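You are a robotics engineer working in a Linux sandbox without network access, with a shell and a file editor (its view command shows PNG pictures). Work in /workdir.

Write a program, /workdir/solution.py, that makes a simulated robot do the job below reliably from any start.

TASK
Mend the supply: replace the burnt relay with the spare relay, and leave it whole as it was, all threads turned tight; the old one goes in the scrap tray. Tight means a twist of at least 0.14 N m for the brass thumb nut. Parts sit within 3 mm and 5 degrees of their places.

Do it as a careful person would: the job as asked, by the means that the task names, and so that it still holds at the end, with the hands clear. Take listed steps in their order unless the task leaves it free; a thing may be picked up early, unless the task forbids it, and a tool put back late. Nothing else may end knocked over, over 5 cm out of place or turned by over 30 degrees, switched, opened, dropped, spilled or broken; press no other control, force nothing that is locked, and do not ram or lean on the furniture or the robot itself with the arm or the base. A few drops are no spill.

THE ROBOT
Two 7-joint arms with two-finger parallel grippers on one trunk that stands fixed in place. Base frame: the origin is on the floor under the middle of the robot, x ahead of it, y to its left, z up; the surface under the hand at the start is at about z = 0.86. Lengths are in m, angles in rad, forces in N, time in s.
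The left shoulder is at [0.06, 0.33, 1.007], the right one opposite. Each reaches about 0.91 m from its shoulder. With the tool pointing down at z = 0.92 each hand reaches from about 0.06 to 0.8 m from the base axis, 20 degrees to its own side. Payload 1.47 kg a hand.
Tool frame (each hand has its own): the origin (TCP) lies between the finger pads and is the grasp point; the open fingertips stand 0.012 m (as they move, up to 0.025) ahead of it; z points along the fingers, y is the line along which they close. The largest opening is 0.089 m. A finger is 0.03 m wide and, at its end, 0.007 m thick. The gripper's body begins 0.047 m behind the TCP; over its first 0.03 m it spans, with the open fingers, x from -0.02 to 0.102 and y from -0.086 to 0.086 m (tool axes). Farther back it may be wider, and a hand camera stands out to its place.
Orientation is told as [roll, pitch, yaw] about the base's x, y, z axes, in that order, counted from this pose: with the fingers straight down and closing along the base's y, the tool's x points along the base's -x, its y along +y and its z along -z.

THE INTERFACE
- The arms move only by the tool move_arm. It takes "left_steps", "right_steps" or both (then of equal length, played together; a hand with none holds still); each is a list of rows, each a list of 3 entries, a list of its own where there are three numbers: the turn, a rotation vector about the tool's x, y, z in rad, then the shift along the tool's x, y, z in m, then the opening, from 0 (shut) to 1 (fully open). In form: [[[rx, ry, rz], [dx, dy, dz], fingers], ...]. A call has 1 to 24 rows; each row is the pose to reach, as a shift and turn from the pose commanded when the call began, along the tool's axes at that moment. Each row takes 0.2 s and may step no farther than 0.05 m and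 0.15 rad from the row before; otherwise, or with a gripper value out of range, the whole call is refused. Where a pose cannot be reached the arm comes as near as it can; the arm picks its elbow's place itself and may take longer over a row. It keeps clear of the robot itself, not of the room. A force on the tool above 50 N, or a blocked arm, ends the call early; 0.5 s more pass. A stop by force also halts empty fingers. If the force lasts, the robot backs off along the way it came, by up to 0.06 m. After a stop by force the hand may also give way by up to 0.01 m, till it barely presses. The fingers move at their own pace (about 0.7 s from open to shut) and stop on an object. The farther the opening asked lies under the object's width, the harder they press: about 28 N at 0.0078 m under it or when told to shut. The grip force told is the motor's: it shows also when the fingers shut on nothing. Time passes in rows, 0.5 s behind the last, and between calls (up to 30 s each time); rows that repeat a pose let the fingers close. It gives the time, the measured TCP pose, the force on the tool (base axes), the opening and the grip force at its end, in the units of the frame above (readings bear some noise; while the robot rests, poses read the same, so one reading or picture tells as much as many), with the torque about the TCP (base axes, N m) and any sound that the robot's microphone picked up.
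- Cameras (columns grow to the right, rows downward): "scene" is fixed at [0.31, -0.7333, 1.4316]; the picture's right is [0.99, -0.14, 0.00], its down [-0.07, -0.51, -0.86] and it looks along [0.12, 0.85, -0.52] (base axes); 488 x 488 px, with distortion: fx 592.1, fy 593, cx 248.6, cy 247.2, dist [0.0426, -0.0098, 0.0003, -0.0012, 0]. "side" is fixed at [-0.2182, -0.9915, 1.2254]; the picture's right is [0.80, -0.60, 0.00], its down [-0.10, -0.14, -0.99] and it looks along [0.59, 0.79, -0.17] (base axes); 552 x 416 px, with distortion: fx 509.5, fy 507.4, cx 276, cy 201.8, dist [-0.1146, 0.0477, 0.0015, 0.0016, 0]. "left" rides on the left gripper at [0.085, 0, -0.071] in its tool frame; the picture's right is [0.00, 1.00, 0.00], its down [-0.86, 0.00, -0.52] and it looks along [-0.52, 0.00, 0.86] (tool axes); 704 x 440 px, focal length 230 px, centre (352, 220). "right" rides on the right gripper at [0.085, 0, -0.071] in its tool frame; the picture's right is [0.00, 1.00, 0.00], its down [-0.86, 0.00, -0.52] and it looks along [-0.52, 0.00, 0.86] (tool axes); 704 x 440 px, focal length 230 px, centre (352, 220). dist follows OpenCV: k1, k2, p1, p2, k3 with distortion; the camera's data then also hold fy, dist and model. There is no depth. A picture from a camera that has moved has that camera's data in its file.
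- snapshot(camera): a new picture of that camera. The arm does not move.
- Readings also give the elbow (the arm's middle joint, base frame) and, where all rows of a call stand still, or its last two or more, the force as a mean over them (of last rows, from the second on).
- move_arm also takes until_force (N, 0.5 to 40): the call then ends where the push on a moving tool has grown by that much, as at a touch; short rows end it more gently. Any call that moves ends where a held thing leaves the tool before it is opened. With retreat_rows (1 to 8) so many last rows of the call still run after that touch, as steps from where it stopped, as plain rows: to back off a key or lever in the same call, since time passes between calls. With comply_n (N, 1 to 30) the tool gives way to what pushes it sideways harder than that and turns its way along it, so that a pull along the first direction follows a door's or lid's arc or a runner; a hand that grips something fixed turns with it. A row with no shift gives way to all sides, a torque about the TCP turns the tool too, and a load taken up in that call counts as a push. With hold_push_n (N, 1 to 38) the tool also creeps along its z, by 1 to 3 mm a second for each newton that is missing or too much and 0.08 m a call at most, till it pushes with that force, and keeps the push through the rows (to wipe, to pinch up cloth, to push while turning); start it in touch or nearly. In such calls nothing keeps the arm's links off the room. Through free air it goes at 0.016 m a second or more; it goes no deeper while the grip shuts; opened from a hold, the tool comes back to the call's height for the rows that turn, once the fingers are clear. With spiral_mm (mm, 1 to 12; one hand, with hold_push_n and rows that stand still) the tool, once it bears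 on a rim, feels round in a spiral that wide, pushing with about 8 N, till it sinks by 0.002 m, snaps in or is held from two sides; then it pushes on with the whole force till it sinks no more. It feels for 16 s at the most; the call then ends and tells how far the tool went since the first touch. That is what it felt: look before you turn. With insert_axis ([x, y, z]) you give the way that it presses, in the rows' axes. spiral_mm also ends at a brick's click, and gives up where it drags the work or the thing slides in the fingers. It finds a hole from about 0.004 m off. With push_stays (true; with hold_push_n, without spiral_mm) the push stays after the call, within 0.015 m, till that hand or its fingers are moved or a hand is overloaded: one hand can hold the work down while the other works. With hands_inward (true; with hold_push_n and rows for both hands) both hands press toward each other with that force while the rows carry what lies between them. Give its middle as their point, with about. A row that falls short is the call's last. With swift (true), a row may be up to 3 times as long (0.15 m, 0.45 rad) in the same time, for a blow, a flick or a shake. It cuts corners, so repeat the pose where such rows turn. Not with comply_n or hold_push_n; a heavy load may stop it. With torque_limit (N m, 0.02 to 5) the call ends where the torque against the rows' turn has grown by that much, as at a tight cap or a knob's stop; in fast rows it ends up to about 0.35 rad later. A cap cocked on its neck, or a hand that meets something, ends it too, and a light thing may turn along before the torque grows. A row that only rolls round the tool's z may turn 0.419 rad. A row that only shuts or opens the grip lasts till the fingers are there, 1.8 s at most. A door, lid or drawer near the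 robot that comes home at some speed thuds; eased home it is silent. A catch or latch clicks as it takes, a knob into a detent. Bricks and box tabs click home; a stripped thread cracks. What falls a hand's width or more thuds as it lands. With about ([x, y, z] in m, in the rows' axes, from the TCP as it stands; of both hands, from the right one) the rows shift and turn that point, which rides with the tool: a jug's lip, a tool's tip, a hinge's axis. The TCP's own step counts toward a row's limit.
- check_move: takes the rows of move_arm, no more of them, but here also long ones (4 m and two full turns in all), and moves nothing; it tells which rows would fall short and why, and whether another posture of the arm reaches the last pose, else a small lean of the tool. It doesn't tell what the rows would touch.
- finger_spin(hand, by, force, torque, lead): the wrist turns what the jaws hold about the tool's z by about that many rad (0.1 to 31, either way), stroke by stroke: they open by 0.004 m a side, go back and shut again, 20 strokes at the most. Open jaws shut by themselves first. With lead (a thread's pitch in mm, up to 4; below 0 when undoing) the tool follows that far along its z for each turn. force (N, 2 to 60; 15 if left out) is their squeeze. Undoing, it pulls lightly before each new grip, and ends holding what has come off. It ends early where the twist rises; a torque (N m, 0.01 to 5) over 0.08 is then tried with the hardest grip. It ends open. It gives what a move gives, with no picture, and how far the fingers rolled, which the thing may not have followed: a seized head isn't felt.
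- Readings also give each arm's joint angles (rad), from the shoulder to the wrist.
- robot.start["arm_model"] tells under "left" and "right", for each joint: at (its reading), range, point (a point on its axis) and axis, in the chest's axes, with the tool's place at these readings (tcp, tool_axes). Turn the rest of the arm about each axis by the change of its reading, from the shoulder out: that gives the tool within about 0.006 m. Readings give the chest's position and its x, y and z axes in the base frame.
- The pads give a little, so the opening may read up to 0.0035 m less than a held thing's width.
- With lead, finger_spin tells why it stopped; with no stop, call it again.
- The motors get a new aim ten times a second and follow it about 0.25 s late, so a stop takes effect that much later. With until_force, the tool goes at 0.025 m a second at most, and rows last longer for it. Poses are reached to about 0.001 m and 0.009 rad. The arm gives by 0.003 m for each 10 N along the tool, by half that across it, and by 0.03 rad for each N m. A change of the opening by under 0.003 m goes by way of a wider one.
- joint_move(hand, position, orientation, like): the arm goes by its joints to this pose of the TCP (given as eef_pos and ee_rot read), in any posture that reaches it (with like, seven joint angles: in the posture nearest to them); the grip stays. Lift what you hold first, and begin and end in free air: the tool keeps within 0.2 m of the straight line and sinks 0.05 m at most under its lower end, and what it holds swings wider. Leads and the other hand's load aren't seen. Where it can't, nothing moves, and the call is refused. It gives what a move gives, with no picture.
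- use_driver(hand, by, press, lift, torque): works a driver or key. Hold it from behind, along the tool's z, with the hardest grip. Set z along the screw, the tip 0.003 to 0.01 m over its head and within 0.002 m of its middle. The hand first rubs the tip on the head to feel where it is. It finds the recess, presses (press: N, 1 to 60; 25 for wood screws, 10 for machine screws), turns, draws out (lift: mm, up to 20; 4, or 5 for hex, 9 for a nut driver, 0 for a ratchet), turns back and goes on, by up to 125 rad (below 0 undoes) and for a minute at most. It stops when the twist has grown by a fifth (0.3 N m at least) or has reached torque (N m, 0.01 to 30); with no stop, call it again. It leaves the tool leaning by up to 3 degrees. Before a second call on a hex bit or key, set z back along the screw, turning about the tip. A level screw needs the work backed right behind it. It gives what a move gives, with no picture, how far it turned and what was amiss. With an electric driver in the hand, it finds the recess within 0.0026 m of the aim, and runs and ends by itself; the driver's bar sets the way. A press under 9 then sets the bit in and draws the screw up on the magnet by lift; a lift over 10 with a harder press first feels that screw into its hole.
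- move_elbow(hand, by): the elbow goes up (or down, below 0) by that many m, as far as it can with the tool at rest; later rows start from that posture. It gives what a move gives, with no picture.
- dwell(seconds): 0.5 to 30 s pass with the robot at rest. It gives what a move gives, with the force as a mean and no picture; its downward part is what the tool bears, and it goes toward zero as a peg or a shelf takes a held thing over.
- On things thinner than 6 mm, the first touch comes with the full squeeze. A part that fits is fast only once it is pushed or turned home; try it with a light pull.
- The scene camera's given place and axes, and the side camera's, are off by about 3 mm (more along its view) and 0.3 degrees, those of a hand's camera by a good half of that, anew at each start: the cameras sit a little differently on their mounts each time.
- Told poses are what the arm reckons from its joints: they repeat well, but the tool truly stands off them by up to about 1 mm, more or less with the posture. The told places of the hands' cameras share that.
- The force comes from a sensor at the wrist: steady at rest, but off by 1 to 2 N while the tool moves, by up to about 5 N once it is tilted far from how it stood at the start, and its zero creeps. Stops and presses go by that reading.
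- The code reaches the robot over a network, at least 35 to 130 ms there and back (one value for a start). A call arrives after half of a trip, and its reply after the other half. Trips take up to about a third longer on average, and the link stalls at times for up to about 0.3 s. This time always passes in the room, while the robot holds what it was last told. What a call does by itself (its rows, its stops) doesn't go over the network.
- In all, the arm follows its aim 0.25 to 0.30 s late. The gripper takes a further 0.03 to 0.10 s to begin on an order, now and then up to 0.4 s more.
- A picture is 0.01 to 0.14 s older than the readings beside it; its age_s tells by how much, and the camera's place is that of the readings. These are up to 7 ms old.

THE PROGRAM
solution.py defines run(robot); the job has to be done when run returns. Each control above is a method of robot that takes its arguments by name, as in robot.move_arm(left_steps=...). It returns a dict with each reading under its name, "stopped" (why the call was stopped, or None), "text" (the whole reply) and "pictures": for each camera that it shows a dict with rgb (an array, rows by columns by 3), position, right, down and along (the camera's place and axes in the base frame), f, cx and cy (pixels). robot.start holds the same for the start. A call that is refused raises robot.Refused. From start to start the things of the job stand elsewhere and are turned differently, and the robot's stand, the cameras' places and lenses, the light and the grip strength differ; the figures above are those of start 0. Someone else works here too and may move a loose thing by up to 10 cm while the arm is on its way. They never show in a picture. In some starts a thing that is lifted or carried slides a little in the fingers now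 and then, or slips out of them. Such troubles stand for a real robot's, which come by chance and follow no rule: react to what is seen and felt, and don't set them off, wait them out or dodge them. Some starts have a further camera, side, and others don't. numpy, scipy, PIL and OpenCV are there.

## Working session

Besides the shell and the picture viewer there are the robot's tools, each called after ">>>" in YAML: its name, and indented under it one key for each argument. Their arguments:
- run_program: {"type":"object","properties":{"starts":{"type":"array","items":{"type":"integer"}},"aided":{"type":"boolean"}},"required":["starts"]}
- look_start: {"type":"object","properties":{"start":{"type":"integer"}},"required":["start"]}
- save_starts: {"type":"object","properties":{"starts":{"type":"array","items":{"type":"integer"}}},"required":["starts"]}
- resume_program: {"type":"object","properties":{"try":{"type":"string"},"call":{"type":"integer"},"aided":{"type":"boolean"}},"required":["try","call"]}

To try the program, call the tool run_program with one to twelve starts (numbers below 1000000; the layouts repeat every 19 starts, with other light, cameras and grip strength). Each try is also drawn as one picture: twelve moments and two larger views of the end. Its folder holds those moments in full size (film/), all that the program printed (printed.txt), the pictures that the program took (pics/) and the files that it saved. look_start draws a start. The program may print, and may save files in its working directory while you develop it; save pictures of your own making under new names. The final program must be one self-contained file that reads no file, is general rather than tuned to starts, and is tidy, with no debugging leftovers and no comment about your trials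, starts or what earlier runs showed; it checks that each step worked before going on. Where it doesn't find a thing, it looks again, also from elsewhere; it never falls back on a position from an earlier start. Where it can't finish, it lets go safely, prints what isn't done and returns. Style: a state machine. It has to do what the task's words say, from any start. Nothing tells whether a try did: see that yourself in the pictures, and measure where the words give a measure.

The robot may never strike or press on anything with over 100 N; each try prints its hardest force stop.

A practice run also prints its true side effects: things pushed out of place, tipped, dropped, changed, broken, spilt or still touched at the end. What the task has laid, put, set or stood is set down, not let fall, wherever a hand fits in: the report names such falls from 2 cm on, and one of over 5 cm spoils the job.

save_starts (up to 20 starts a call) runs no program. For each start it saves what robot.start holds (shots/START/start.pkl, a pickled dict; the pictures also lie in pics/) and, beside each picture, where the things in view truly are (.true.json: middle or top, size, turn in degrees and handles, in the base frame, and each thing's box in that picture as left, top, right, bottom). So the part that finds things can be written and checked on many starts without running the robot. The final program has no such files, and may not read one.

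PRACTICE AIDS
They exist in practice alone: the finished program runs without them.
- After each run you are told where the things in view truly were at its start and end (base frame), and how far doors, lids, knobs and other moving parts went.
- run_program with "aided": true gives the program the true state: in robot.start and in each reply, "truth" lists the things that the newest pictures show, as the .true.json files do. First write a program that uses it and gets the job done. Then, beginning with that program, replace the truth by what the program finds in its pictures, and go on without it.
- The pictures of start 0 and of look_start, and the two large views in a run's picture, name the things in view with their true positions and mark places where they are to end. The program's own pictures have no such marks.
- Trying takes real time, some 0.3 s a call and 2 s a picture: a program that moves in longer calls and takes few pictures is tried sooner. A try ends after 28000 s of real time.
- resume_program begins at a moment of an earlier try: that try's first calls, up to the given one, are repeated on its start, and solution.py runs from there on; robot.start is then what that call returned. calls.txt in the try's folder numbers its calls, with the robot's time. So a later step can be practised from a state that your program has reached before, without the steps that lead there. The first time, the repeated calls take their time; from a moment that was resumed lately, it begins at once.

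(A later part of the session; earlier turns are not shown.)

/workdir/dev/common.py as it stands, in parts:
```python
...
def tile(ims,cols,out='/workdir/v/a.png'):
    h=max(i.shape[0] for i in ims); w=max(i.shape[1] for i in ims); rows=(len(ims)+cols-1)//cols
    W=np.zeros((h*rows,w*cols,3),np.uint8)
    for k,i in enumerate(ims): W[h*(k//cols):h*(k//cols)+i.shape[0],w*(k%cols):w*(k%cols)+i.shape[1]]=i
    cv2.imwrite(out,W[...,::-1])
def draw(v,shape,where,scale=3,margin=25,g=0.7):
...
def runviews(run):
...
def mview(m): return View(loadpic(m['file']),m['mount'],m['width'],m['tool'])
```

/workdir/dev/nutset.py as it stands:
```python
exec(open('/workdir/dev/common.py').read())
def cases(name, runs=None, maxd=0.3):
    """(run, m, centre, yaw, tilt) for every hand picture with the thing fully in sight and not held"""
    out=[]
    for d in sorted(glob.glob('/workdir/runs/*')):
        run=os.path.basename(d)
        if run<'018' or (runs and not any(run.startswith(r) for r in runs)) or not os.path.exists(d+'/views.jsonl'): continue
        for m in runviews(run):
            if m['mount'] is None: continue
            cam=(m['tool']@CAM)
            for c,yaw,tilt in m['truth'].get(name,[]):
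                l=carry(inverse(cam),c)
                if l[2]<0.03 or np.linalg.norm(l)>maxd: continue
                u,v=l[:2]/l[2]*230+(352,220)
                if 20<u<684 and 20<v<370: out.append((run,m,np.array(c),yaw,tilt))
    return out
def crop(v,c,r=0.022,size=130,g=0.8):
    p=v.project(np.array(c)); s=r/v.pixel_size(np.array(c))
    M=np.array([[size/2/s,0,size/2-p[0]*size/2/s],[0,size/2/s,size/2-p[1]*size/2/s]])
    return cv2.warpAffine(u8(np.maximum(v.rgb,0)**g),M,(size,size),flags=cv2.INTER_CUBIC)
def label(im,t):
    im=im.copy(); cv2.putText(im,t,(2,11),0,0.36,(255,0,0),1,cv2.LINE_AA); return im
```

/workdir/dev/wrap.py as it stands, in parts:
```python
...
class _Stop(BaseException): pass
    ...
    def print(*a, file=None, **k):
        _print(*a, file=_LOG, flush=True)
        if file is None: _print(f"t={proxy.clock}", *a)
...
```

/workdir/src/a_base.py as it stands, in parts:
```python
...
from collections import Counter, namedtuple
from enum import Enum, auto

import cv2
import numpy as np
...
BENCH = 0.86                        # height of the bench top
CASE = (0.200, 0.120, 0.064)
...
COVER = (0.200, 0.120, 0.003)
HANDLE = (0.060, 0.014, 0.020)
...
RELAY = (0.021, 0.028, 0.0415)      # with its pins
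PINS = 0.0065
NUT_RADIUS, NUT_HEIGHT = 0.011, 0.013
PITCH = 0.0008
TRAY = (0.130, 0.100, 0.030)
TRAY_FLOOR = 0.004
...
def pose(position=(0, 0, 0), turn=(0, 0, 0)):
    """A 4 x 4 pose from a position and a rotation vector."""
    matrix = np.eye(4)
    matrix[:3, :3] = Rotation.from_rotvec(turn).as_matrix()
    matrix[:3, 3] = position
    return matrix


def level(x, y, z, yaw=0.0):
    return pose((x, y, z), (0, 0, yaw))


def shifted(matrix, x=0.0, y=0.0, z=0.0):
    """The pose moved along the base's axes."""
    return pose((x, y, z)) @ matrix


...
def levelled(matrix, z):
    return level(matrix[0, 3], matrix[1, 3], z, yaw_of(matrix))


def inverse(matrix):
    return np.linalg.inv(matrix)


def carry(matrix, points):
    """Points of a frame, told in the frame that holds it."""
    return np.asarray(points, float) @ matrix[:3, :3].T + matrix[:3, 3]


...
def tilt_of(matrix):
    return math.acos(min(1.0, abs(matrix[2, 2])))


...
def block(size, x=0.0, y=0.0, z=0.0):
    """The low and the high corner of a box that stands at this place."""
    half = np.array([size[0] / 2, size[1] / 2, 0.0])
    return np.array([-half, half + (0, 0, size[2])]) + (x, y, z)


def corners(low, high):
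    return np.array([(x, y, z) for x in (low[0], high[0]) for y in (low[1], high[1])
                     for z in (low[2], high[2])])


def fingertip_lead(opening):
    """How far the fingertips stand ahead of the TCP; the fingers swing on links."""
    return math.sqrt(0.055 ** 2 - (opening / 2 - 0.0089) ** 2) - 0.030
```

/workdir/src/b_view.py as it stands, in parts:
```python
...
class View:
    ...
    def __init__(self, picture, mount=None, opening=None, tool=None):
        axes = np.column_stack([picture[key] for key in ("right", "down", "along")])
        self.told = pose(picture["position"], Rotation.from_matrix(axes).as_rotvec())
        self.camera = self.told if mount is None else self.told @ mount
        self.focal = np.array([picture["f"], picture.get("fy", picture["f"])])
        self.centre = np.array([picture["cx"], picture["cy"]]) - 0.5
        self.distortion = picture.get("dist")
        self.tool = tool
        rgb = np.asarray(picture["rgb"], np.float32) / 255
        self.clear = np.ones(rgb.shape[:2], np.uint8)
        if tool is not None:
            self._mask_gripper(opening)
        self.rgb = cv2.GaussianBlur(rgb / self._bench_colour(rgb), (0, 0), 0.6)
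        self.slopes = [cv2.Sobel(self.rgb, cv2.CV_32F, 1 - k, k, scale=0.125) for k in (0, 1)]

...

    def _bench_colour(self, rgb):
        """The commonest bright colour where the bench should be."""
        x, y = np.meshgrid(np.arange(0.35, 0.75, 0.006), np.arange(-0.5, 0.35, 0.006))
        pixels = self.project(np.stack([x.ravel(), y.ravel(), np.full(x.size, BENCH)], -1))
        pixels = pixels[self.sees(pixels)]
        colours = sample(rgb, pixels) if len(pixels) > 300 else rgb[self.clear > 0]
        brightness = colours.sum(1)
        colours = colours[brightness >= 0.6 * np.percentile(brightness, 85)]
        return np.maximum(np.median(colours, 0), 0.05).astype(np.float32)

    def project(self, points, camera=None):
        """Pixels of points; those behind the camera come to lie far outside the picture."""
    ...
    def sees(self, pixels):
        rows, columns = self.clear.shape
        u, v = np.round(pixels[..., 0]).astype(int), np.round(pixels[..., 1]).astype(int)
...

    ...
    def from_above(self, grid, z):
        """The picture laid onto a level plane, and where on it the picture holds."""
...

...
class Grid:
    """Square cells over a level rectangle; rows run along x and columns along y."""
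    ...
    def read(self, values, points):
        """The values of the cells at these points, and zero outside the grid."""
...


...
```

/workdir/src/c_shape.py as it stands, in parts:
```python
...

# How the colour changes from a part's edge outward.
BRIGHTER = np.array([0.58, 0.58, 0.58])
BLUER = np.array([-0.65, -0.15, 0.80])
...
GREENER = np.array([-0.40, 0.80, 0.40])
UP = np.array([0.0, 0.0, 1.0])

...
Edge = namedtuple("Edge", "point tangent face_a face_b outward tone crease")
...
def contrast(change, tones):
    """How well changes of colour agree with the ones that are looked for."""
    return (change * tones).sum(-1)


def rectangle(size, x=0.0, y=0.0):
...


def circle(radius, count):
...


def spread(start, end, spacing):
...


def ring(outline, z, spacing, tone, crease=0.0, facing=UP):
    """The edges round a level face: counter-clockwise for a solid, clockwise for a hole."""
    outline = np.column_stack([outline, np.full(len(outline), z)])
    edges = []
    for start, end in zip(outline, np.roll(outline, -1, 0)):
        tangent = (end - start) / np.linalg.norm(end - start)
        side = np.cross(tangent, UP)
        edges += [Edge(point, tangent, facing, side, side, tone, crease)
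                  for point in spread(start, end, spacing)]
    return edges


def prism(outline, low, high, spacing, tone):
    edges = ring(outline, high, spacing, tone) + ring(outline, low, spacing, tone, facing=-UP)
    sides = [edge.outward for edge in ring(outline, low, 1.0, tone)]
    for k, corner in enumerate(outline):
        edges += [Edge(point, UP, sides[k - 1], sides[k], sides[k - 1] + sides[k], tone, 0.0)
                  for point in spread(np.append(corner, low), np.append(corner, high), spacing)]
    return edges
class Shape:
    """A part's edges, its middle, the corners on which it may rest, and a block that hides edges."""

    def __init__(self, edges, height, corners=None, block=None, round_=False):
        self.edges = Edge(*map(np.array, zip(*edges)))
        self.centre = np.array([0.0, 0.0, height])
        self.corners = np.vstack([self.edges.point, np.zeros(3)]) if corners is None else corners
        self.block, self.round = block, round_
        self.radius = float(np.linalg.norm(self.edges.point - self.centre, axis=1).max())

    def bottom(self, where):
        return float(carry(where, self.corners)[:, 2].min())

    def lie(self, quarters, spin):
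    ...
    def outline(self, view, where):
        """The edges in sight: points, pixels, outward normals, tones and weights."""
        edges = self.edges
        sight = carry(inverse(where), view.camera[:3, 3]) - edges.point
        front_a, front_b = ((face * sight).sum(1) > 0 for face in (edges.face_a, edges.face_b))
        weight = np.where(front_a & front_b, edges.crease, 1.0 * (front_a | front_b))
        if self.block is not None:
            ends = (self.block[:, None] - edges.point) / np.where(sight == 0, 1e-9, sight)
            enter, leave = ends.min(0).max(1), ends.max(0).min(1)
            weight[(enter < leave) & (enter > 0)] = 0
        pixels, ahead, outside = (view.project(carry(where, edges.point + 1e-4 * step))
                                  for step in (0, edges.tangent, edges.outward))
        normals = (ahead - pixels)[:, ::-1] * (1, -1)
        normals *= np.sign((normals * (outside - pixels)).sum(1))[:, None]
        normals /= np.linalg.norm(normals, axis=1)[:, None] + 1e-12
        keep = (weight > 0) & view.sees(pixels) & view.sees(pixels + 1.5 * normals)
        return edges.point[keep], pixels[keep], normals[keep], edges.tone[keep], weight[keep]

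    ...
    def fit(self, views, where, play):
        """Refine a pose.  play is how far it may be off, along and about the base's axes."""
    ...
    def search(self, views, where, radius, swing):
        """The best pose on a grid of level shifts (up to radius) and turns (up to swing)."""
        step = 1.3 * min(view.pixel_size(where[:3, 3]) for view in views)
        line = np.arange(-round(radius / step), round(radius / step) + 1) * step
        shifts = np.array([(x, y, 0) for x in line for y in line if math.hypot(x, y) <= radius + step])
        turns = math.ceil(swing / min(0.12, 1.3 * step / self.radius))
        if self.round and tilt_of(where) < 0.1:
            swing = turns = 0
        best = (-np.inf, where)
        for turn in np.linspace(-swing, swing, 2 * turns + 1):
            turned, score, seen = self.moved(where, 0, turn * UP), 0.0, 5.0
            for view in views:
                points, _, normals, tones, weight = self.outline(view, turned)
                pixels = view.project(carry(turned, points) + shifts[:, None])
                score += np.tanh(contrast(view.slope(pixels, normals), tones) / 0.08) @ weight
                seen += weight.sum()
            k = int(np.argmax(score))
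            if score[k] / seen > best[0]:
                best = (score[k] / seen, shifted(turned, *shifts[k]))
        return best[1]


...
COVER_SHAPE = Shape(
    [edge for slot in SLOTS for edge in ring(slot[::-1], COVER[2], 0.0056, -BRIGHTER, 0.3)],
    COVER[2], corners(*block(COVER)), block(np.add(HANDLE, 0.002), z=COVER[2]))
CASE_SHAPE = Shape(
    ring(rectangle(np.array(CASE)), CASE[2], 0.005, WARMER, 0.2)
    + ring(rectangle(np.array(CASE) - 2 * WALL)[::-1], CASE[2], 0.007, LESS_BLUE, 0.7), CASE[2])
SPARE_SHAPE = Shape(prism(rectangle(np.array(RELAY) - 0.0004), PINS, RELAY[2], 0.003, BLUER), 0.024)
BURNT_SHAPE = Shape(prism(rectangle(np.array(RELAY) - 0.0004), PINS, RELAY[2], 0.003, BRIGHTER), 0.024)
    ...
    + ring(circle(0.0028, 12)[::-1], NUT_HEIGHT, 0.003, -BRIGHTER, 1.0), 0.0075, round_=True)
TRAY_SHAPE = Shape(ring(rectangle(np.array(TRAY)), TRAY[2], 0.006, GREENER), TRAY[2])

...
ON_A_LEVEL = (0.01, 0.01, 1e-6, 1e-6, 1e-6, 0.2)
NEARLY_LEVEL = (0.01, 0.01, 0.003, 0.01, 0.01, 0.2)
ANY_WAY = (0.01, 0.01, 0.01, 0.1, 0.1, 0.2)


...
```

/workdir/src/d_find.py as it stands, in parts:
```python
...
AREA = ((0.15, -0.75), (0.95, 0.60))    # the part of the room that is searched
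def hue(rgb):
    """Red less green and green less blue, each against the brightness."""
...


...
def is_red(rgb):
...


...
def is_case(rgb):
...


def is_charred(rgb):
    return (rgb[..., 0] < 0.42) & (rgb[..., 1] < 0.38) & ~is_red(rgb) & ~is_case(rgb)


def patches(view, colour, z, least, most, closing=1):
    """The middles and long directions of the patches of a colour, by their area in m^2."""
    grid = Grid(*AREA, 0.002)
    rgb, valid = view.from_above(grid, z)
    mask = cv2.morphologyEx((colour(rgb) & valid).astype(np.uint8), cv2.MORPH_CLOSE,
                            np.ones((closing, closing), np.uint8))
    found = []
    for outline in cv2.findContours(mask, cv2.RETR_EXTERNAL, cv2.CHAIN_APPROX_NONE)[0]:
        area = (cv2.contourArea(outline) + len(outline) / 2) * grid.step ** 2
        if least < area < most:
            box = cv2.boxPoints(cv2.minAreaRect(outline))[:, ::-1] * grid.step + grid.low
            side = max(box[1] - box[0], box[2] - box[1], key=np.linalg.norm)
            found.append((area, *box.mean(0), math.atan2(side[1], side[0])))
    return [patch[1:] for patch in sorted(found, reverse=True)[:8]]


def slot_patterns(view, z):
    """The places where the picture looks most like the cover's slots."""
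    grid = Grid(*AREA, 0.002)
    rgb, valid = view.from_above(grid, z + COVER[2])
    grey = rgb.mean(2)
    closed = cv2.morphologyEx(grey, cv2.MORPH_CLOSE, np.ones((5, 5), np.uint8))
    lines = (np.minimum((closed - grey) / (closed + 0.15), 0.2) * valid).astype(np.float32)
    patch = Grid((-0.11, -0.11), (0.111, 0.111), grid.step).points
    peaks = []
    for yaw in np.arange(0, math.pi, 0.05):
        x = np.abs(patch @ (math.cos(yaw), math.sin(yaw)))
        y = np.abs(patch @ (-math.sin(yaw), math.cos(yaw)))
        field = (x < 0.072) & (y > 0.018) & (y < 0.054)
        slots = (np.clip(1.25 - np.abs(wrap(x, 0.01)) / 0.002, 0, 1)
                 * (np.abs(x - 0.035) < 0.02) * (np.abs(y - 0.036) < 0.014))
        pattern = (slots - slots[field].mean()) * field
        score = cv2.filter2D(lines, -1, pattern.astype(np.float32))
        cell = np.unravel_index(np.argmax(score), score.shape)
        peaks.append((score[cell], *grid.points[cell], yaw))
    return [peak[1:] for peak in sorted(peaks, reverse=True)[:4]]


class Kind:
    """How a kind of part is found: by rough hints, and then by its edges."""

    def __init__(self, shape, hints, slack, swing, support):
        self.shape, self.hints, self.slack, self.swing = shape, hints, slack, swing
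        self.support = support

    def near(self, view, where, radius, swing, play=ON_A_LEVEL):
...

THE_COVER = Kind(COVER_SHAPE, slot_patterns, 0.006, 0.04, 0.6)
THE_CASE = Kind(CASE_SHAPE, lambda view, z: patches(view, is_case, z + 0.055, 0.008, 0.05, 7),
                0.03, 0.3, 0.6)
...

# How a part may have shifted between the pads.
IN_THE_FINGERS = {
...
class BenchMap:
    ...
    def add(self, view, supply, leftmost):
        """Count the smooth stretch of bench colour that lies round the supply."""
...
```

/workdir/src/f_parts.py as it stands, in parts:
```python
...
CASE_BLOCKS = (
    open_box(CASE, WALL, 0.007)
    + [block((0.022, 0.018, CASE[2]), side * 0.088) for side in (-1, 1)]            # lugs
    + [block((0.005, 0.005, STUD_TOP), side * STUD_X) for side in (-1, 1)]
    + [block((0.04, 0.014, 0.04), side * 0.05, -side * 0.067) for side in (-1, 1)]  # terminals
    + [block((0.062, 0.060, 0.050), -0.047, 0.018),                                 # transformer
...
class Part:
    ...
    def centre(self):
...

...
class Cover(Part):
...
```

```bash
cd /workdir && cat > /tmp/a.py <<'EOF'
exec(open('/workdir/dev/nutset.py').read())
ims=[]
for d in sorted(glob.glob('runs/020*')):
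    run=os.path.basename(d)
    for ln in open(d+'/log.txt'):
        if ln.startswith('### LIES'): print(run,ln.strip())
cs=cases('brass thumb nut',['020'],0.3)
for run,m,c,y,t in cs:
    if m['state'].startswith('CLOSE nut') and (t>5 or c[2]>0.9) and np.linalg.norm(m['tool'][:2,3]-c[:2])<0.05:
        ims.append(label(crop(mview(m),c,size=160,r=0.02),f"{run[9:]} p{m['pic']} t{t} z{c[2]}"))
print(len(ims)); tile(ims[:45],9)
EOF
python3 /tmp/a.py
```

```text
020_start1 ### LIES nut0 ([0.51, -0.119, 0.869], -8.0, 41)
020_start1 ### LIES nut1 ([0.337, -0.046, 0.866], -101.0, 180)
020_start1 ### LIES burnt ([0.58, -0.025, 0.88], 117.0, 90)
020_start1 ### LIES spare ([0.503, 0.173, 0.874], 136.0, 90)
020_start1 ### LIES cover ([0.518, -0.166, 0.879], 3.0, 8)
020_start10 ### LIES nut0 ([0.56, 0.016, 0.866], 76.0, 0)
020_start10 ### LIES nut1 ([0.379, 0.023, 0.866], 44.0, 0)
020_start12 ### LIES nut0 ([0.649, 0.055, 0.933], -78.0, 180)
020_start12 ### LIES nut1 ([0.54, 0.05, 0.866], 21.0, 180)
020_start13 ### LIES nut0 ([0.566, -0.23, 0.938], 4.0, 90)
020_start13 ### LIES nut1 ([0.462, -0.172, 0.866], -64.0, 180)
020_start2 ### LIES nut0 ([0.542, -0.259, 0.866], 153.0, 180)
020_start2 ### LIES nut1 ([0.475, 0.133, 0.866], 58.0, 180)
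020_start2 ### LIES burnt ([0.667, -0.089, 0.894], -121.0, 49)
020_start6 ### LIES nut0 ([0.571, -0.195, 0.933], 69.0, 180)
020_start8 ### LIES nut0 ([0.509, -0.233, 0.933], -163.0, 180)
020_start8 ### LIES nut1 ([0.374, -0.312, 0.871], 65.0, 90)
33
```

View /workdir/v/a.png

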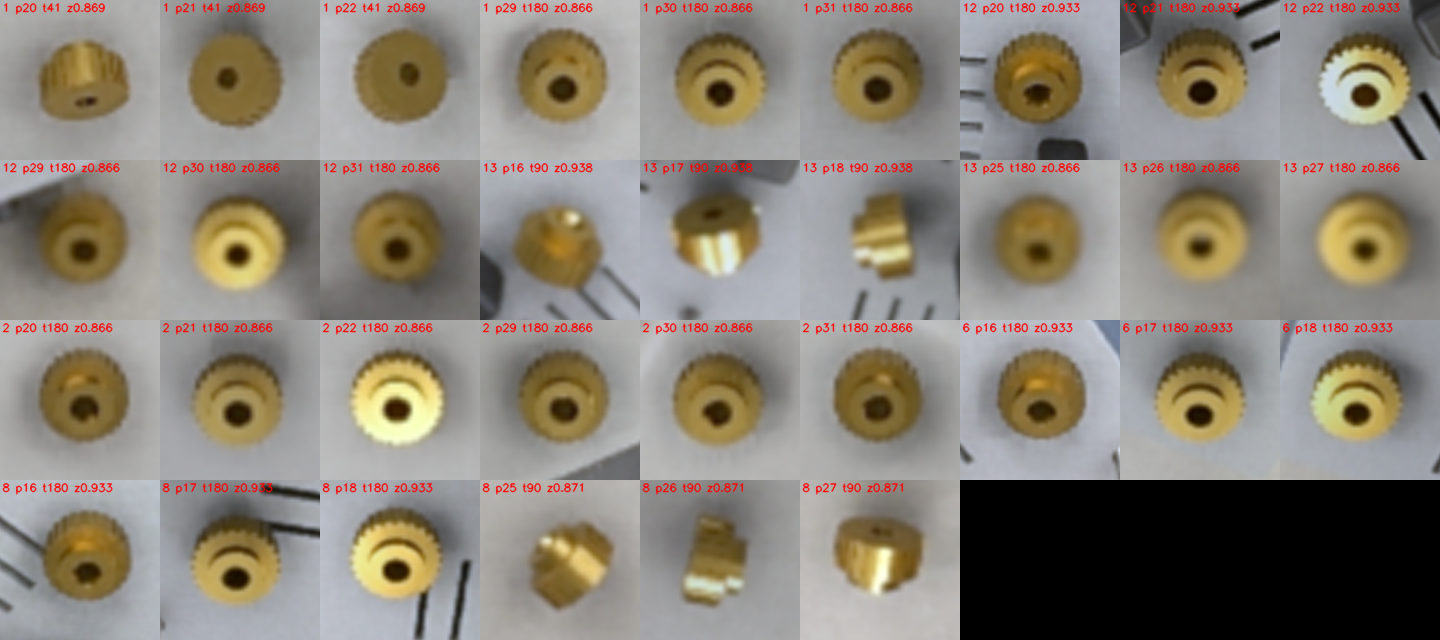

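```bash
cd /workdir && cat > /tmp/a.py <<'EOF'
exec(open('/workdir/dev/nutset.py').read())
ims=[]
for name,tag,r in (('burnt relay','burnt',0.06),('spare relay','spare',0.06)):
  for run,m,c,y,t in cases(name,['020'],0.45):
    if m['state'] in ('CLOSE '+tag,'DROP '+tag):
        ims.append(label(crop(mview(m),c,size=250,r=r,g=0.6),f"{run[9:]} p{m['pic']} t{t} z{c[2]}"))
print(len(ims)); tile(ims[:24],6)
EOF
python3 /tmp/a.py
```

```text
20
```

View /workdir/v/a.png

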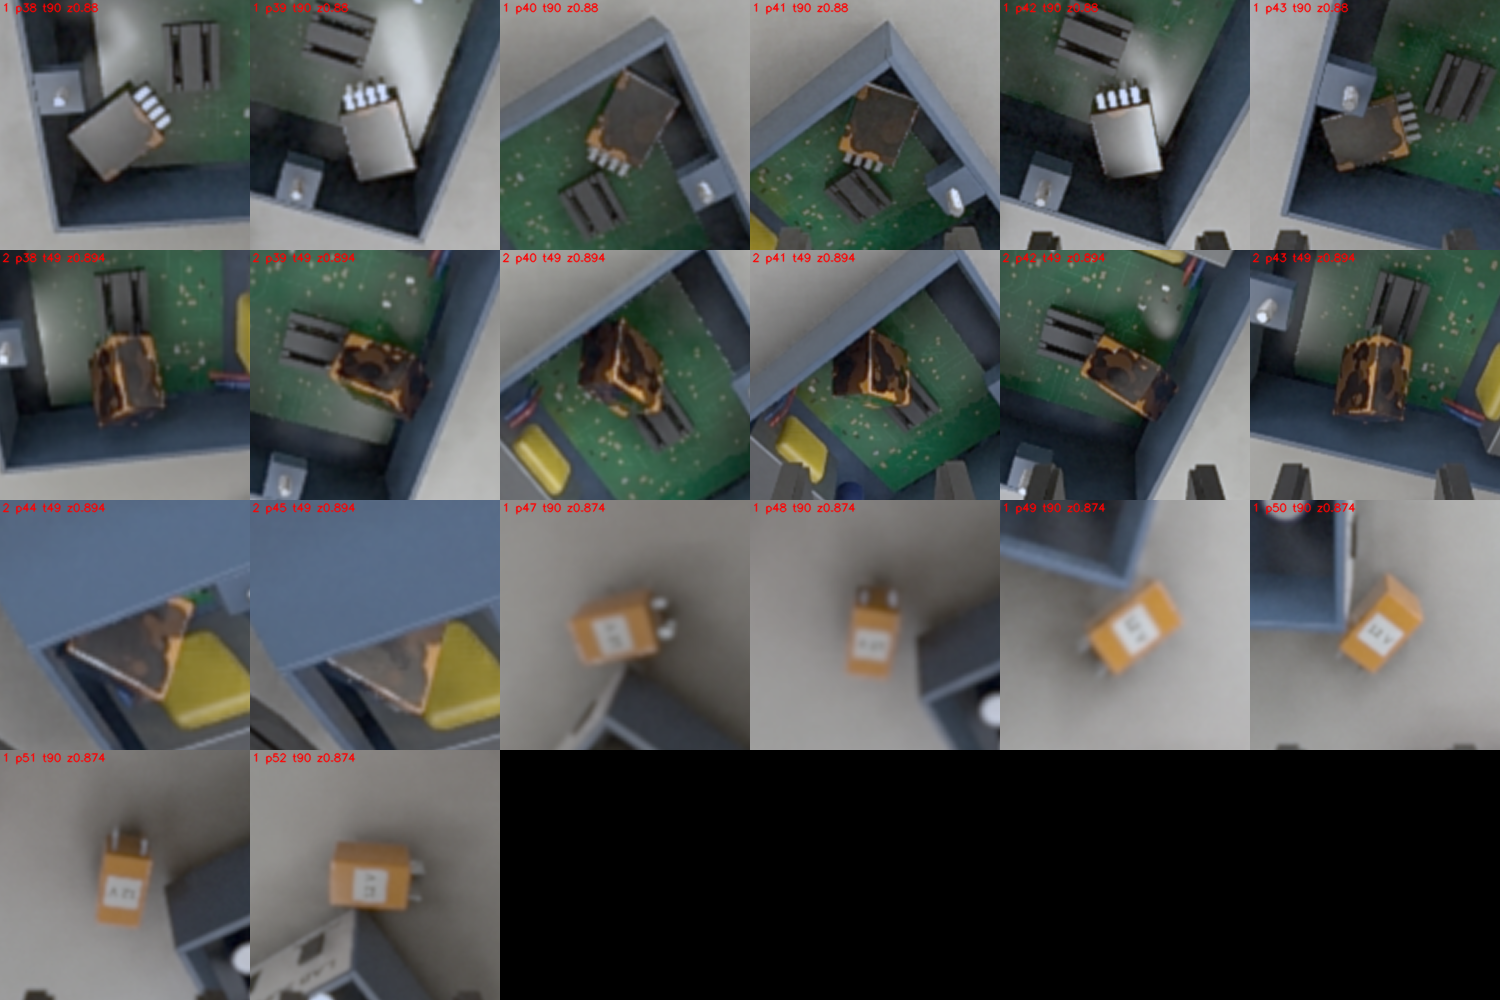

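```bash
cd /workdir && cp -r src old/src_021 && python3 - <<'EOF'
import re
def sub(f,a,b,n=1):
    s=open(f).read(); assert s.count(a)>=1,(f,a); open(f,'w').write(s.replace(a,b) if n==0 else s.replace(a,b,n))
sub('src/a_base.py','''NUT_RADIUS, NUT_HEIGHT = 0.011, 0.013
''','''NUT_RADIUS, NUT_HEIGHT = 0.011, 0.013
COLLAR_RADIUS, COLLAR = 0.0065, 0.004   # the nut's narrow lower end
''')
sub('src/a_base.py','''def fingertip_lead(''','''def entries(points, eye, blocks):
    """Where the lines from points to an eye enter each block, as shares of the way; nan for a miss."""
    sight = eye - points
    ends = (np.array(blocks)[:, :, None] - points) / np.where(sight == 0, 1e-9, sight)
    enter, leave = ends.min(1).max(2), ends.max(1).min(2)
    return np.where(enter < leave, enter, np.nan)


def fingertip_lead(''')
sub('src/b_view.py','''        self.tool = tool
''','''        self.tool = tool
        self.things = []        # that may hide others, each as a pose and its blocks
''')
sub('src/b_view.py','''    def _bench_colour(''','''    def among(self, things):
        view = copy.copy(self)
        view.things = things
        return view

    def hides(self, points):
        hidden = np.zeros(len(points), bool)
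        for where, blocks in self.things:
            eye, *local = carry(inverse(where), np.vstack([self.camera[:3, 3], points]))
            hidden |= (entries(np.array(local), eye, blocks) > 0).any(0)
        return hidden

    def _bench_colour(''')
f='src/c_shape.py'
sub(f,'''# How the colour changes from a part's edge outward.
''','''# How the colour changes from a part's edge outward.  An edge may have up to three such tones.
''')
sub(f,'''UP = np.array''','''GLARING = -0.6 * BRIGHTER
UP = np.array''')
sub(f,'''    return (change * tones).sum(-1)
''','''    return (change[..., None, :] * tones).sum(-1).max(-1)
''')
sub(f,'''        edges += [Edge(point, tangent, facing, side, side, tone, crease)
                  for point in spread(start, end, spacing)]
    return edges

''','''        edges += [Edge(point, tangent, facing, side, side, tone, crease)
                  for point in spread(start, end, spacing)]
    return edges


def bore(radius, z, facing):
    """The rim of a dark round hole."""
    rim = ring(circle(radius, 12)[::-1], z, 1.0, -BRIGHTER, 1.5, facing)
    return [edge._replace(face_b=facing) for edge in rim]

''')
sub(f,'''    """A part's edges, its middle, the corners on which it may rest, and a block that hides edges."""

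    def __init__(self, edges, height, corners=None, block=None, round_=False):
        self.edges = Edge(*map(np.array, zip(*edges)))
''','''    """A part's edges, its middle, the corners on which it may rest, and blocks that hide edges."""

    def __init__(self, edges, height, corners=None, blocks=None, round_=False):
        edges = [edge._replace(tone=np.resize(edge.tone, (3, 3))) for edge in edges]
        self.edges = Edge(*map(np.array, zip(*edges)))
''')
sub(f,"self.block, self.round = block, round_","self.blocks, self.round = blocks, round_")
sub(f,'''        sight = carry(inverse(where), view.camera[:3, 3]) - edges.point
        front_a, front_b = ((face * sight).sum(1) > 0 for face in (edges.face_a, edges.face_b))
''','''        eye = carry(inverse(where), view.camera[:3, 3])
        front_a, front_b = ((face * (eye - edges.point)).sum(1) > 0
                            for face in (edges.face_a, edges.face_b))
''')
sub(f,'''        if self.block is not None:
            ends = (self.block[:, None] - edges.point) / np.where(sight == 0, 1e-9, sight)
            enter, leave = ends.min(0).max(1), ends.max(0).min(1)
            weight[(enter < leave) & (enter > 0)] = 0
''','''        if self.blocks:     # a mere outline does not show in front of the part's own body either
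            enter = entries(edges.point, eye, self.blocks)
            weight[(enter > np.where(edges.crease > 0, 0.0, -np.inf)).any(0)] = 0
        weight[view.hides(carry(where, edges.point))] = 0
''')
sub(f,"corners(*block(COVER)), block(np.add(HANDLE, 0.002), z=COVER[2]))","corners(*block(COVER)), [block(np.add(HANDLE, 0.002), z=COVER[2])])")
s=open(f).read()
a=s.index('SPARE_SHAPE = '); b=s.index('TRAY_SHAPE = ')
s=s[:a]+'''SPARE_SHAPE, BURNT_SHAPE = (
    Shape(prism(rectangle(np.array(RELAY) - 0.0004), PINS, RELAY[2], 0.003, tones), 0.024)
    for tones in ([BLUER, GLARING], [BRIGHTER, BLUER + GREENER, GLARING]))
NUT_SHAPE = Shape(
    prism(circle(NUT_RADIUS - 0.0002, 28), COLLAR, NUT_HEIGHT, 0.003, [BLUER, GLARING])
    + prism(circle(COLLAR_RADIUS, 16), 0.0, COLLAR, 0.003, [BLUER, GLARING])
    + bore(0.0025, NUT_HEIGHT, UP) + bore(0.0033, 0.0, -UP), 0.0075, round_=True,
    blocks=[block((*np.abs(corner), 0.0084), z=0.0043) for corner in circle(0.0208, 20)[1:5]])
'''+s[b:]
s=s.replace("if self.round and tilt_of(where) < 0.1:","if self.round and tilt_of(where) < 0.1:")
open(f,'w').write(s)
EOF
cat > /tmp/a.py <<'EOF'
exec(open('/workdir/dev/nutset.py').read())
cs=[c for c in cases('brass thumb nut',None,0.26) if c[2][2]<0.868 and c[4]==0 and not c[1]['load']]
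print(len(cs)); res=[]; bad=[]
rng=np.random.default_rng(0)
for run,m,c,y,t in cs:
    v=mview(m)
    if not v.sees(v.project(c)): continue
    w=level(*(c[:2]+rng.uniform(-.005,.005,2)),BENCH)
    f=NUT_SHAPE.fit([v],NUT_SHAPE.search([v],w,0.015,0),ON_A_LEVEL)
    e=np.linalg.norm(f.pose[:2,3]-c[:2])*1000
    res.append((f.support,e,f.seen))
    if f.support<0.6 or e>2.2: bad.append(label(cv2.resize(draw(v,NUT_SHAPE,f.pose,5,8),(190,190)),f"{run[1:3]}_{run[9:]} p{m['pic']} s{f.support:.2f} e{e:.1f}"))
res=np.array(res); print(len(res),np.percentile(res[:,0],[0,5,25,50]),np.percentile(res[:,1],[50,75,95,100]),len(bad))
tile(bad[:32],8)
EOF
python3 /tmp/a.py
```

```text
274
272 [0.27579229 0.79063214 0.87575479 0.94520761] [ 0.98678436  1.29950304  1.74864448 17.74536204] 5
```

View /workdir/v/a.png

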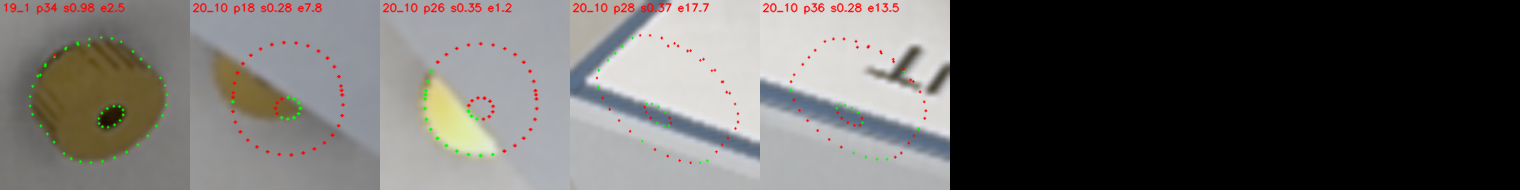

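```bash
cd /workdir && python3 - <<'EOF'
def sub(f,a,b,n=1):
    s=open(f).read(); assert s.count(a)>=1,(f,a); open(f,'w').write(s.replace(a,b) if n==0 else s.replace(a,b,n))
f='src/c_shape.py'
sub(f,'CASE_SHAPE = Shape(','''HANDLE_SHAPE = Shape(
    prism(rectangle(np.array(HANDLE) - 0.0004), COVER[2], COVER[2] + HANDLE[2], 0.004, BRIGHTER), 0.013)
CASE_SHAPE = Shape(''')
sub(f,'''ANY_WAY = (0.01, 0.01, 0.01, 0.1, 0.1, 0.2)
''','''ANY_WAY = (0.01, 0.01, 0.01, 0.2, 0.2, 0.2)
''')
f='src/d_find.py'
s=open(f).read()
a=s.index('def is_charred'); b=s.index('def patches')
s=s[:a]+'''def is_dark(rgb):
    return (rgb.mean(-1) < 0.45) & ~is_red(rgb) & ~is_case(rgb)


def is_scorched(rgb):
    red, yellow = hue(rgb)
    return (red > 0.04) & (yellow > -0.03) & (red > 0.4 * yellow) & (rgb[..., 2] < 0.45) & ~is_red(rgb)


'''+s[b:]
a=s.index('def patches'); b=s.index('def slot_patterns')
s=s[:a]+'''def patches(colour, height, least, most, closing=3):
    """A finder of the middles and long directions of a colour's patches, by their area in m^2."""
    def find(view, z):
        grid = Grid(*AREA, 0.002)
        rgb, valid = view.from_above(grid, z + height)
        mask = cv2.morphologyEx((colour(rgb) & valid).astype(np.uint8), cv2.MORPH_CLOSE,
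                                np.ones((closing, closing), np.uint8))
        found = []
        for outline in cv2.findContours(mask, cv2.RETR_EXTERNAL, cv2.CHAIN_APPROX_NONE)[0]:
            area = (cv2.contourArea(outline) + len(outline) / 2) * grid.step ** 2
            if least < area < most:
                box = cv2.boxPoints(cv2.minAreaRect(outline))[:, ::-1] * grid.step + grid.low
                side = max(box[1] - box[0], box[2] - box[1], key=np.linalg.norm)
                found.append((area, *box.mean(0), math.atan2(side[1], side[0])))
        return [patch[1:] for patch in sorted(found, reverse=True)[:8]]
    return find


'''+s[b:]
s=s.replace('''    def __init__(self, shape, hints, slack, swing, support):
        self.shape, self.hints, self.slack, self.swing = shape, hints, slack, swing
        self.support = support
''','''    def __init__(self, shape, hints, slack, swing, support, lies=()):
        self.shape, self.hints, self.slack, self.swing = shape, hints, slack, swing
        self.support, self.lies = support, [shape.lie(*lie) for lie in lies]
''')
a=s.index('\nTHE_COVER = '); b=s.index('# How a part may have shifted')
s=s[:a]+'''    def spots(self, views):
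        """The points in space at which the hints in several pictures meet, surest first."""
        rays, z = [], BENCH + 0.02
        for view in views:
            eye = view.camera[:3, 3]
            ways = [(x, y, z + self.shape.centre[2]) - eye for x, y, _ in self.hints(view, z)]
            rays += [(eye, np.eye(3) - np.outer(way, way) / (way @ way)) for way in ways]

        def crossing(bundle):
            firmness = sum(across for _, across in bundle)
            if np.linalg.eigvalsh(firmness)[0] < 0.015:
                return np.zeros(3)
            return np.linalg.solve(firmness, sum(across @ eye for eye, across in bundle))

        def passing(point):
            return [ray for ray in rays if np.linalg.norm(ray[1] @ (point - ray[0])) < self.slack * 0.7]

        spots = []
        bundles = [passing(crossing(pair)) for pair in combinations(rays, 2)]
        for bundle in sorted(bundles, key=len, reverse=True):
            spot = crossing(bundle) if len(bundle) > 1 else np.zeros(3)
            if -0.005 < spot[2] - BENCH < 0.105 and all(math.dist(spot, other) > 0.02 for other in spots):
                spots.append(spot)
        return spots

    def lying_at(self, views, spot):
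        """The best fit to pictures from several sides, whichever way up the part lies, or None."""
        def evidence(fit):
            return (fit.support - 0.4) * fit.seen

        shape = self.shape
        spot = next((other for other in self.spots(views) if math.dist(other, spot) < 0.03), spot)
        starts = [shape.search(views, shifted(lie, *(spot - carry(lie, shape.centre) + z * UP)),
                               0.7 * self.slack, math.pi)
                  for lie in self.lies for z in (-0.005, 0.0, 0.005)]
        fits = [shape.fit(views, start, ANY_WAY) for start in starts]
        best = max((shape.fit(views, fit.pose, ANY_WAY) for fit in sorted(fits, key=evidence)[-4:]),
                   key=evidence)
        return best if best.support > self.support and best.seen > 0.4 * len(shape.edges.point) else None


# The ways in which a part may lie: by how many quarter turns it is tipped, and its spin before that.
RELAY_LIES = [(0, 0)] + [(tip / 3, spin * math.pi / 4) for tip in (1, 2, 3) for spin in range(4)]
NUT_LIES = [(tip / 2, 0) for tip in range(5)]
COVER_LIES = [(0, 0)] + [(0.25, spin * math.pi / 4) for spin in range(4)]

THE_COVER = Kind(COVER_SHAPE, slot_patterns, 0.006, 0.04, 0.6)
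THE_HANDLE = Kind(HANDLE_SHAPE, patches(is_dark, 0.013, 5e-4, 4e-3), 0.01, 0.3, 0.6, COVER_LIES)
THE_CASE = Kind(CASE_SHAPE, patches(is_case, 0.055, 0.008, 0.05, 7), 0.03, 0.3, 0.6)
THE_TRAY = Kind(TRAY_SHAPE, patches(is_red, 0.025, 0.005, 0.03), 0.02, 0.25, 0.5)
THE_SPARE = Kind(SPARE_SHAPE, patches(is_orange, 0.024, 2e-4, 3e-3), 0.012, math.pi / 2, 0.6, RELAY_LIES)
THE_BURNT = Kind(BURNT_SHAPE, patches(is_scorched, 0.024, 2e-4, 3e-3), 0.012, math.pi / 2, 0.6, RELAY_LIES)
A_NUT = Kind(NUT_SHAPE, patches(is_brass, 0.0075, 5e-5, 1.2e-3), 0.01, 0.0, 0.55, NUT_LIES)

'''+s[b:]
open(f,'w').write(s)
sub('src/a_base.py','from enum import Enum, auto\n','from enum import Enum, auto\nfrom itertools import combinations\n')
EOF
cat > dev/t_lie.py <<'EOF'
exec(open('/workdir/dev/nutset.py').read())
for _f in sorted(glob.glob('/workdir/src/[e-f]_*.py')): exec(compile(open(_f).read(),_f,'exec'))
KINDS={'nut':(A_NUT,'brass thumb nut'),'bur':(THE_BURNT,'burnt relay'),'spa':(THE_SPARE,'spare relay'),'cov':(THE_HANDLE,'supply cover')}
def sets(runs,tags):
    for d in sorted(glob.glob('/workdir/runs/*')):
        run=os.path.basename(d)
        if not any(run.startswith(r) for r in runs): continue
        ms=runviews(run)
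        for ln in open(d+'/log.txt'):
            if not ln.startswith('### LIES'): continue
            tag=ln.split()[2]; c=eval(ln.split(None,3)[3])
            if tag[:3] not in tags: continue
            drop=[m for m in ms if m['state']=='DROP '+tag]; close=[m for m in ms if m['state']=='CLOSE '+tag]
            if len(close)<3: continue
            close=close[-4:] if run>'022' else close[-3:]
            S=levelled(close[-1]['supply'],BENCH)
            things=[(S,CASE_BLOCKS)]+([(shifted(S,z=CASE[2]),Cover().blocks)] if tag[:3]=='nut' else [])
            yield run,tag,c,[mview(m) for m in drop],[mview(m).among(things) for m in close]
if __name__=='__main__':
    ims=[]
    for run,tag,c,drop,close in sets(sys.argv[1].split(','),sys.argv[2].split(',')):
        kind=KINDS[tag[:3]][0]; t0=time.time(); sp=kind.spots(drop); c0=np.array(c[0])
        ds=[round(1000*math.dist(p,c0)) for p in sp]
        spot=min(sp,key=lambda p:math.dist(p,c0)) if sp and min(ds)<25 else c0+0.003
        d2=[round(1000*math.dist(p,c0)) for p in kind.spots(close)]
        sup=kind.support; kind.support=0; f=kind.lying_at(close,spot); kind.support=sup
        if f is None: print(run,tag,c,'NONE'); continue
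        cen=carry(f.pose,kind.shape.centre); tilt=math.degrees(math.acos(f.pose[2,2]))
        print(f"{run[1:3]}_{run[9:]:3}{tag:6} true tilt {c[2]:3} z {c0[2]} spots {ds[:4]} {d2[:3]} -> tilt {tilt:.0f} err {np.round(1000*(cen-c0),1)} bottom {kind.shape.bottom(f.pose):.4f} s={f.support:.2f} n={f.seen:.0f} {time.time()-t0:.1f}s")
        ims+=[label(cv2.resize(draw(v,kind.shape,f.pose,4,8),(170,170)),f"{run[9:]} {tag}") for v in close]
    tile(ims[:54],9 if len(close)==3 else 8)
EOF
python3 dev/t_lie.py 020 nut,bur,spa,cov
```

```text
020_start1 nut0 ([0.51, -0.119, 0.869], -8.0, 41) NONE
20_1  nut1   true tilt 180 z 0.866 spots [187, 2] [1] -> tilt 179 err [ 0.2 -0.7 -0.9] bottom 0.8595 s=0.98 n=156 6.0s
20_1  burnt  true tilt  90 z 0.88 spots [119, 240, 247] [222, 230] -> tilt 36 err [ 2.2 -0.5  1.5] bottom 0.8582 s=0.89 n=48 17.9s
20_1  spare  true tilt  90 z 0.874 spots [11, 12] [] -> tilt 90 err [-1.6 -2.1 -1.6] bottom 0.8584 s=1.00 n=59 18.1s
20_1  cover  true tilt   8 z 0.879 spots [4, 550, 62, 389] [15, 312, 361] -> tilt 7 err [-0.1 -1.2  0.2] bottom 0.8663 s=0.80 n=138 14.2s
020_start10 nut0 ([0.56, 0.016, 0.866], 76.0, 0) NONE
20_10 nut1   true tilt   0 z 0.866 spots [3, 314, 335, 288] [9] -> tilt 5 err [-0.4 -1.1  1.5] bottom 0.8595 s=0.97 n=117 5.2s
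20_12 nut0   true tilt 180 z 0.933 spots [4, 190, 178, 180] [257, 190] -> tilt 176 err [ 1.5 -0.3 -1.5] bottom 0.9252 s=0.78 n=112 5.5s
20_12 nut1   true tilt 180 z 0.866 spots [1, 128, 293] [127, 0] -> tilt 179 err [-0.1 -0.9 -0.2] bottom 0.8600 s=0.93 n=156 5.8s
020_start13 nut0 ([0.566, -0.23, 0.938], 4.0, 90) NONE
20_13 nut1   true tilt 180 z 0.866 spots [1, 138, 153] [2, 139] -> tilt 177 err [ 0.4  0.9 -1.9] bottom 0.8580 s=0.84 n=156 4.9s
20_2  nut0   true tilt 180 z 0.866 spots [2, 355, 229, 440] [232, 1, 173] -> tilt 177 err [ 0.1 -0.8 -0.6] bottom 0.8594 s=0.91 n=171 5.1s
20_2  nut1   true tilt 180 z 0.866 spots [398, 2, 392] [0] -> tilt 179 err [-0.2 -0.9 -1. ] bottom 0.8593 s=1.00 n=156 5.3s
20_2  burnt  true tilt  49 z 0.894 spots [3, 233] [14, 239, 161] -> tilt 90 err [-3.6 -2.1 16.4] bottom 0.8995 s=0.68 n=138 34.1s
20_6  nut0   true tilt 180 z 0.933 spots [6, 336, 429, 372] [1, 339, 196] -> tilt 180 err [-0.1 -0.8 -1.4] bottom 0.9261 s=0.91 n=104 6.0s
020_start8 nut0 ([0.509, -0.233, 0.933], -163.0, 180) NONE
20_8  nut1   true tilt  90 z 0.871 spots [5, 166, 367, 325] [168, 2, 314] -> tilt 91 err [-2.   0.1 -0.1] bottom 0.8600 s=0.81 n=184 5.9s
```

View /workdir/v/a.png

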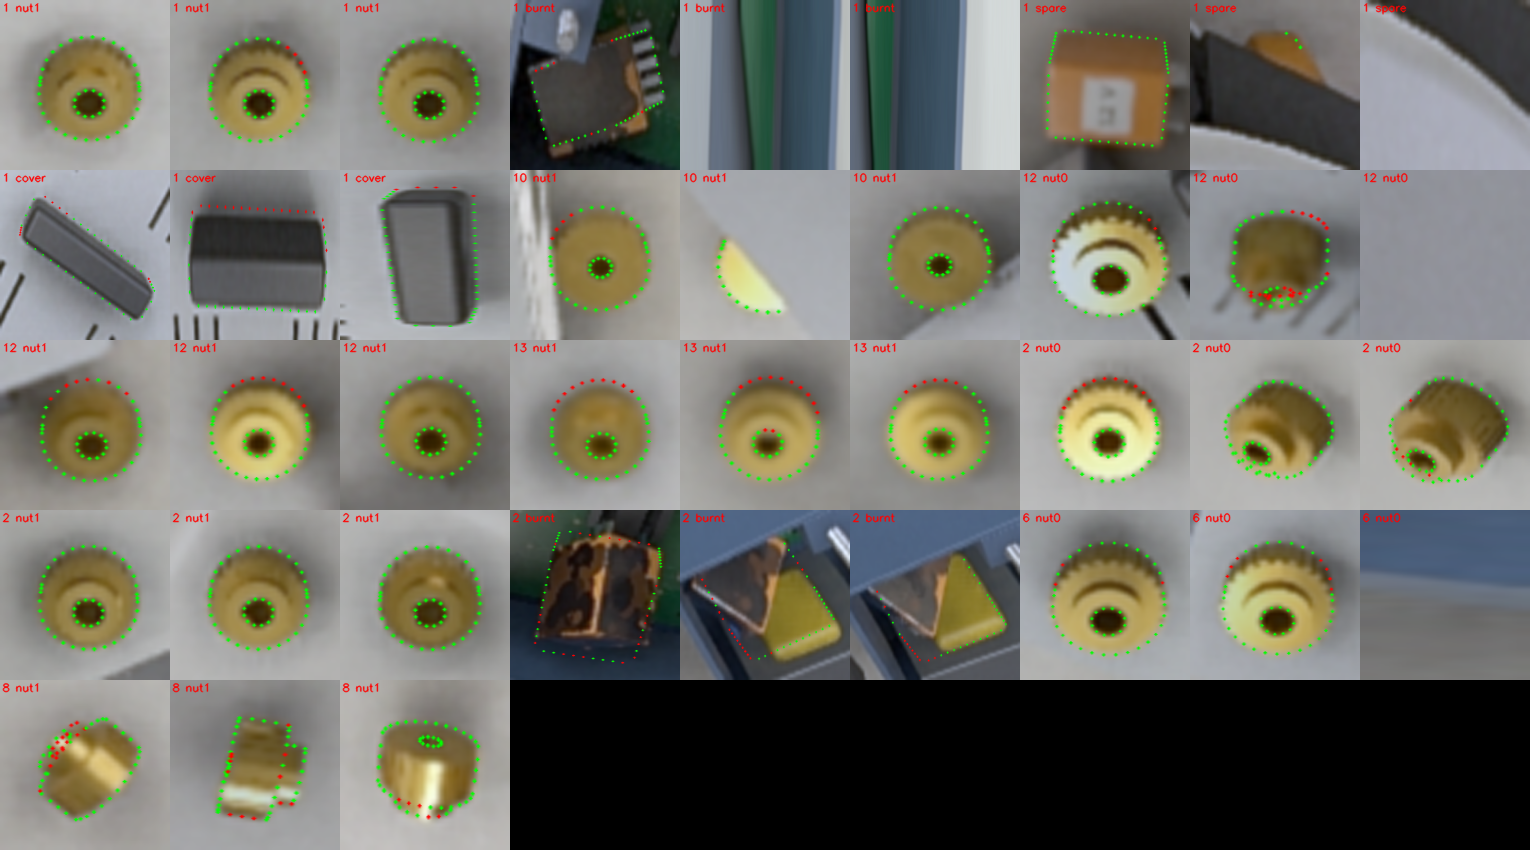

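```bash
cd /workdir && sed -i "s/close=close\[-4:\] if run>'022' else close\[-3:\]/close=[m for m in close if m['mount'] is not None][:4 if run>'022' else 3]/" dev/t_lie.py && python3 dev/t_lie.py 020 nut,bur,spa,cov | cut -c1-190
```

```text
20_1  nut0   true tilt  41 z 0.869 spots [1, 293, 349, 375] [2, 139] -> tilt 40 err [-0.6 -0.4  0.2] bottom 0.8594 s=0.99 n=164 5.9s
20_1  nut1   true tilt 180 z 0.866 spots [187, 2] [1] -> tilt 179 err [ 0.2 -0.7 -0.9] bottom 0.8595 s=0.98 n=156 6.0s
20_1  burnt  true tilt  90 z 0.88 spots [119, 240, 247] [118, 12, 248] -> tilt 91 err [ 1.5 -4.5 -1.3] bottom 0.8675 s=0.84 n=134 38.6s
20_1  spare  true tilt  90 z 0.874 spots [11, 12] [2] -> tilt 91 err [-2.3 -1.3  0.2] bottom 0.8602 s=0.87 n=164 32.7s
20_1  cover  true tilt   8 z 0.879 spots [4, 550, 62, 389] [15, 312, 361] -> tilt 7 err [-0.1 -1.2  0.2] bottom 0.8663 s=0.80 n=138 13.3s
20_10 nut0   true tilt   0 z 0.866 spots [168, 179, 296, 119] [120, 172, 14] -> tilt 6 err [-1.3 -0.2  1.8] bottom 0.8597 s=0.94 n=107 5.5s
20_10 nut1   true tilt   0 z 0.866 spots [3, 314, 335, 288] [9] -> tilt 5 err [-0.4 -1.1  1.5] bottom 0.8595 s=0.97 n=117 5.1s
20_12 nut0   true tilt 180 z 0.933 spots [4, 190, 178, 180] [2, 187, 179] -> tilt 180 err [ 0.9  0.3 -0.8] bottom 0.9266 s=0.96 n=156 7.9s
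20_12 nut1   true tilt 180 z 0.866 spots [1, 128, 293] [127, 0] -> tilt 179 err [-0.1 -0.9 -0.2] bottom 0.8600 s=0.93 n=156 4.8s
20_13 nut0   true tilt  90 z 0.938 spots [3, 291, 217, 156] [2, 171, 217] -> tilt 94 err [-0.8  1.3 -1. ] bottom 0.9259 s=0.77 n=180 7.7s
20_13 nut1   true tilt 180 z 0.866 spots [1, 138, 153] [2, 139] -> tilt 177 err [ 0.4  0.9 -1.9] bottom 0.8580 s=0.84 n=156 5.2s
20_2  nut0   true tilt 180 z 0.866 spots [2, 355, 229, 440] [1, 220] -> tilt 179 err [-0.6 -0.8 -0.9] bottom 0.8595 s=0.88 n=156 5.6s
20_2  nut1   true tilt 180 z 0.866 spots [398, 2, 392] [0] -> tilt 179 err [-0.2 -0.9 -1. ] bottom 0.8593 s=1.00 n=156 5.4s
20_2  burnt  true tilt  49 z 0.894 spots [3, 233] [2, 213, 147] -> tilt 50 err [ 3.1 -1.3  0.3] bottom 0.8710 s=0.77 n=158 40.6s
20_6  nut0   true tilt 180 z 0.933 spots [6, 336, 429, 372] [1, 339] -> tilt 180 err [-0.1 -0.7 -1.3] bottom 0.9261 s=0.94 n=156 5.5s
20_8  nut0   true tilt 180 z 0.933 spots [181, 1, 170, 211] [2, 182, 170] -> tilt 179 err [-1.1 -1.  -0.9] bottom 0.9265 s=0.96 n=156 6.0s
20_8  nut1   true tilt  90 z 0.871 spots [5, 166, 367, 325] [168, 2, 314] -> tilt 91 err [-2.   0.1 -0.1] bottom 0.8600 s=0.81 n=184 4.3s
```

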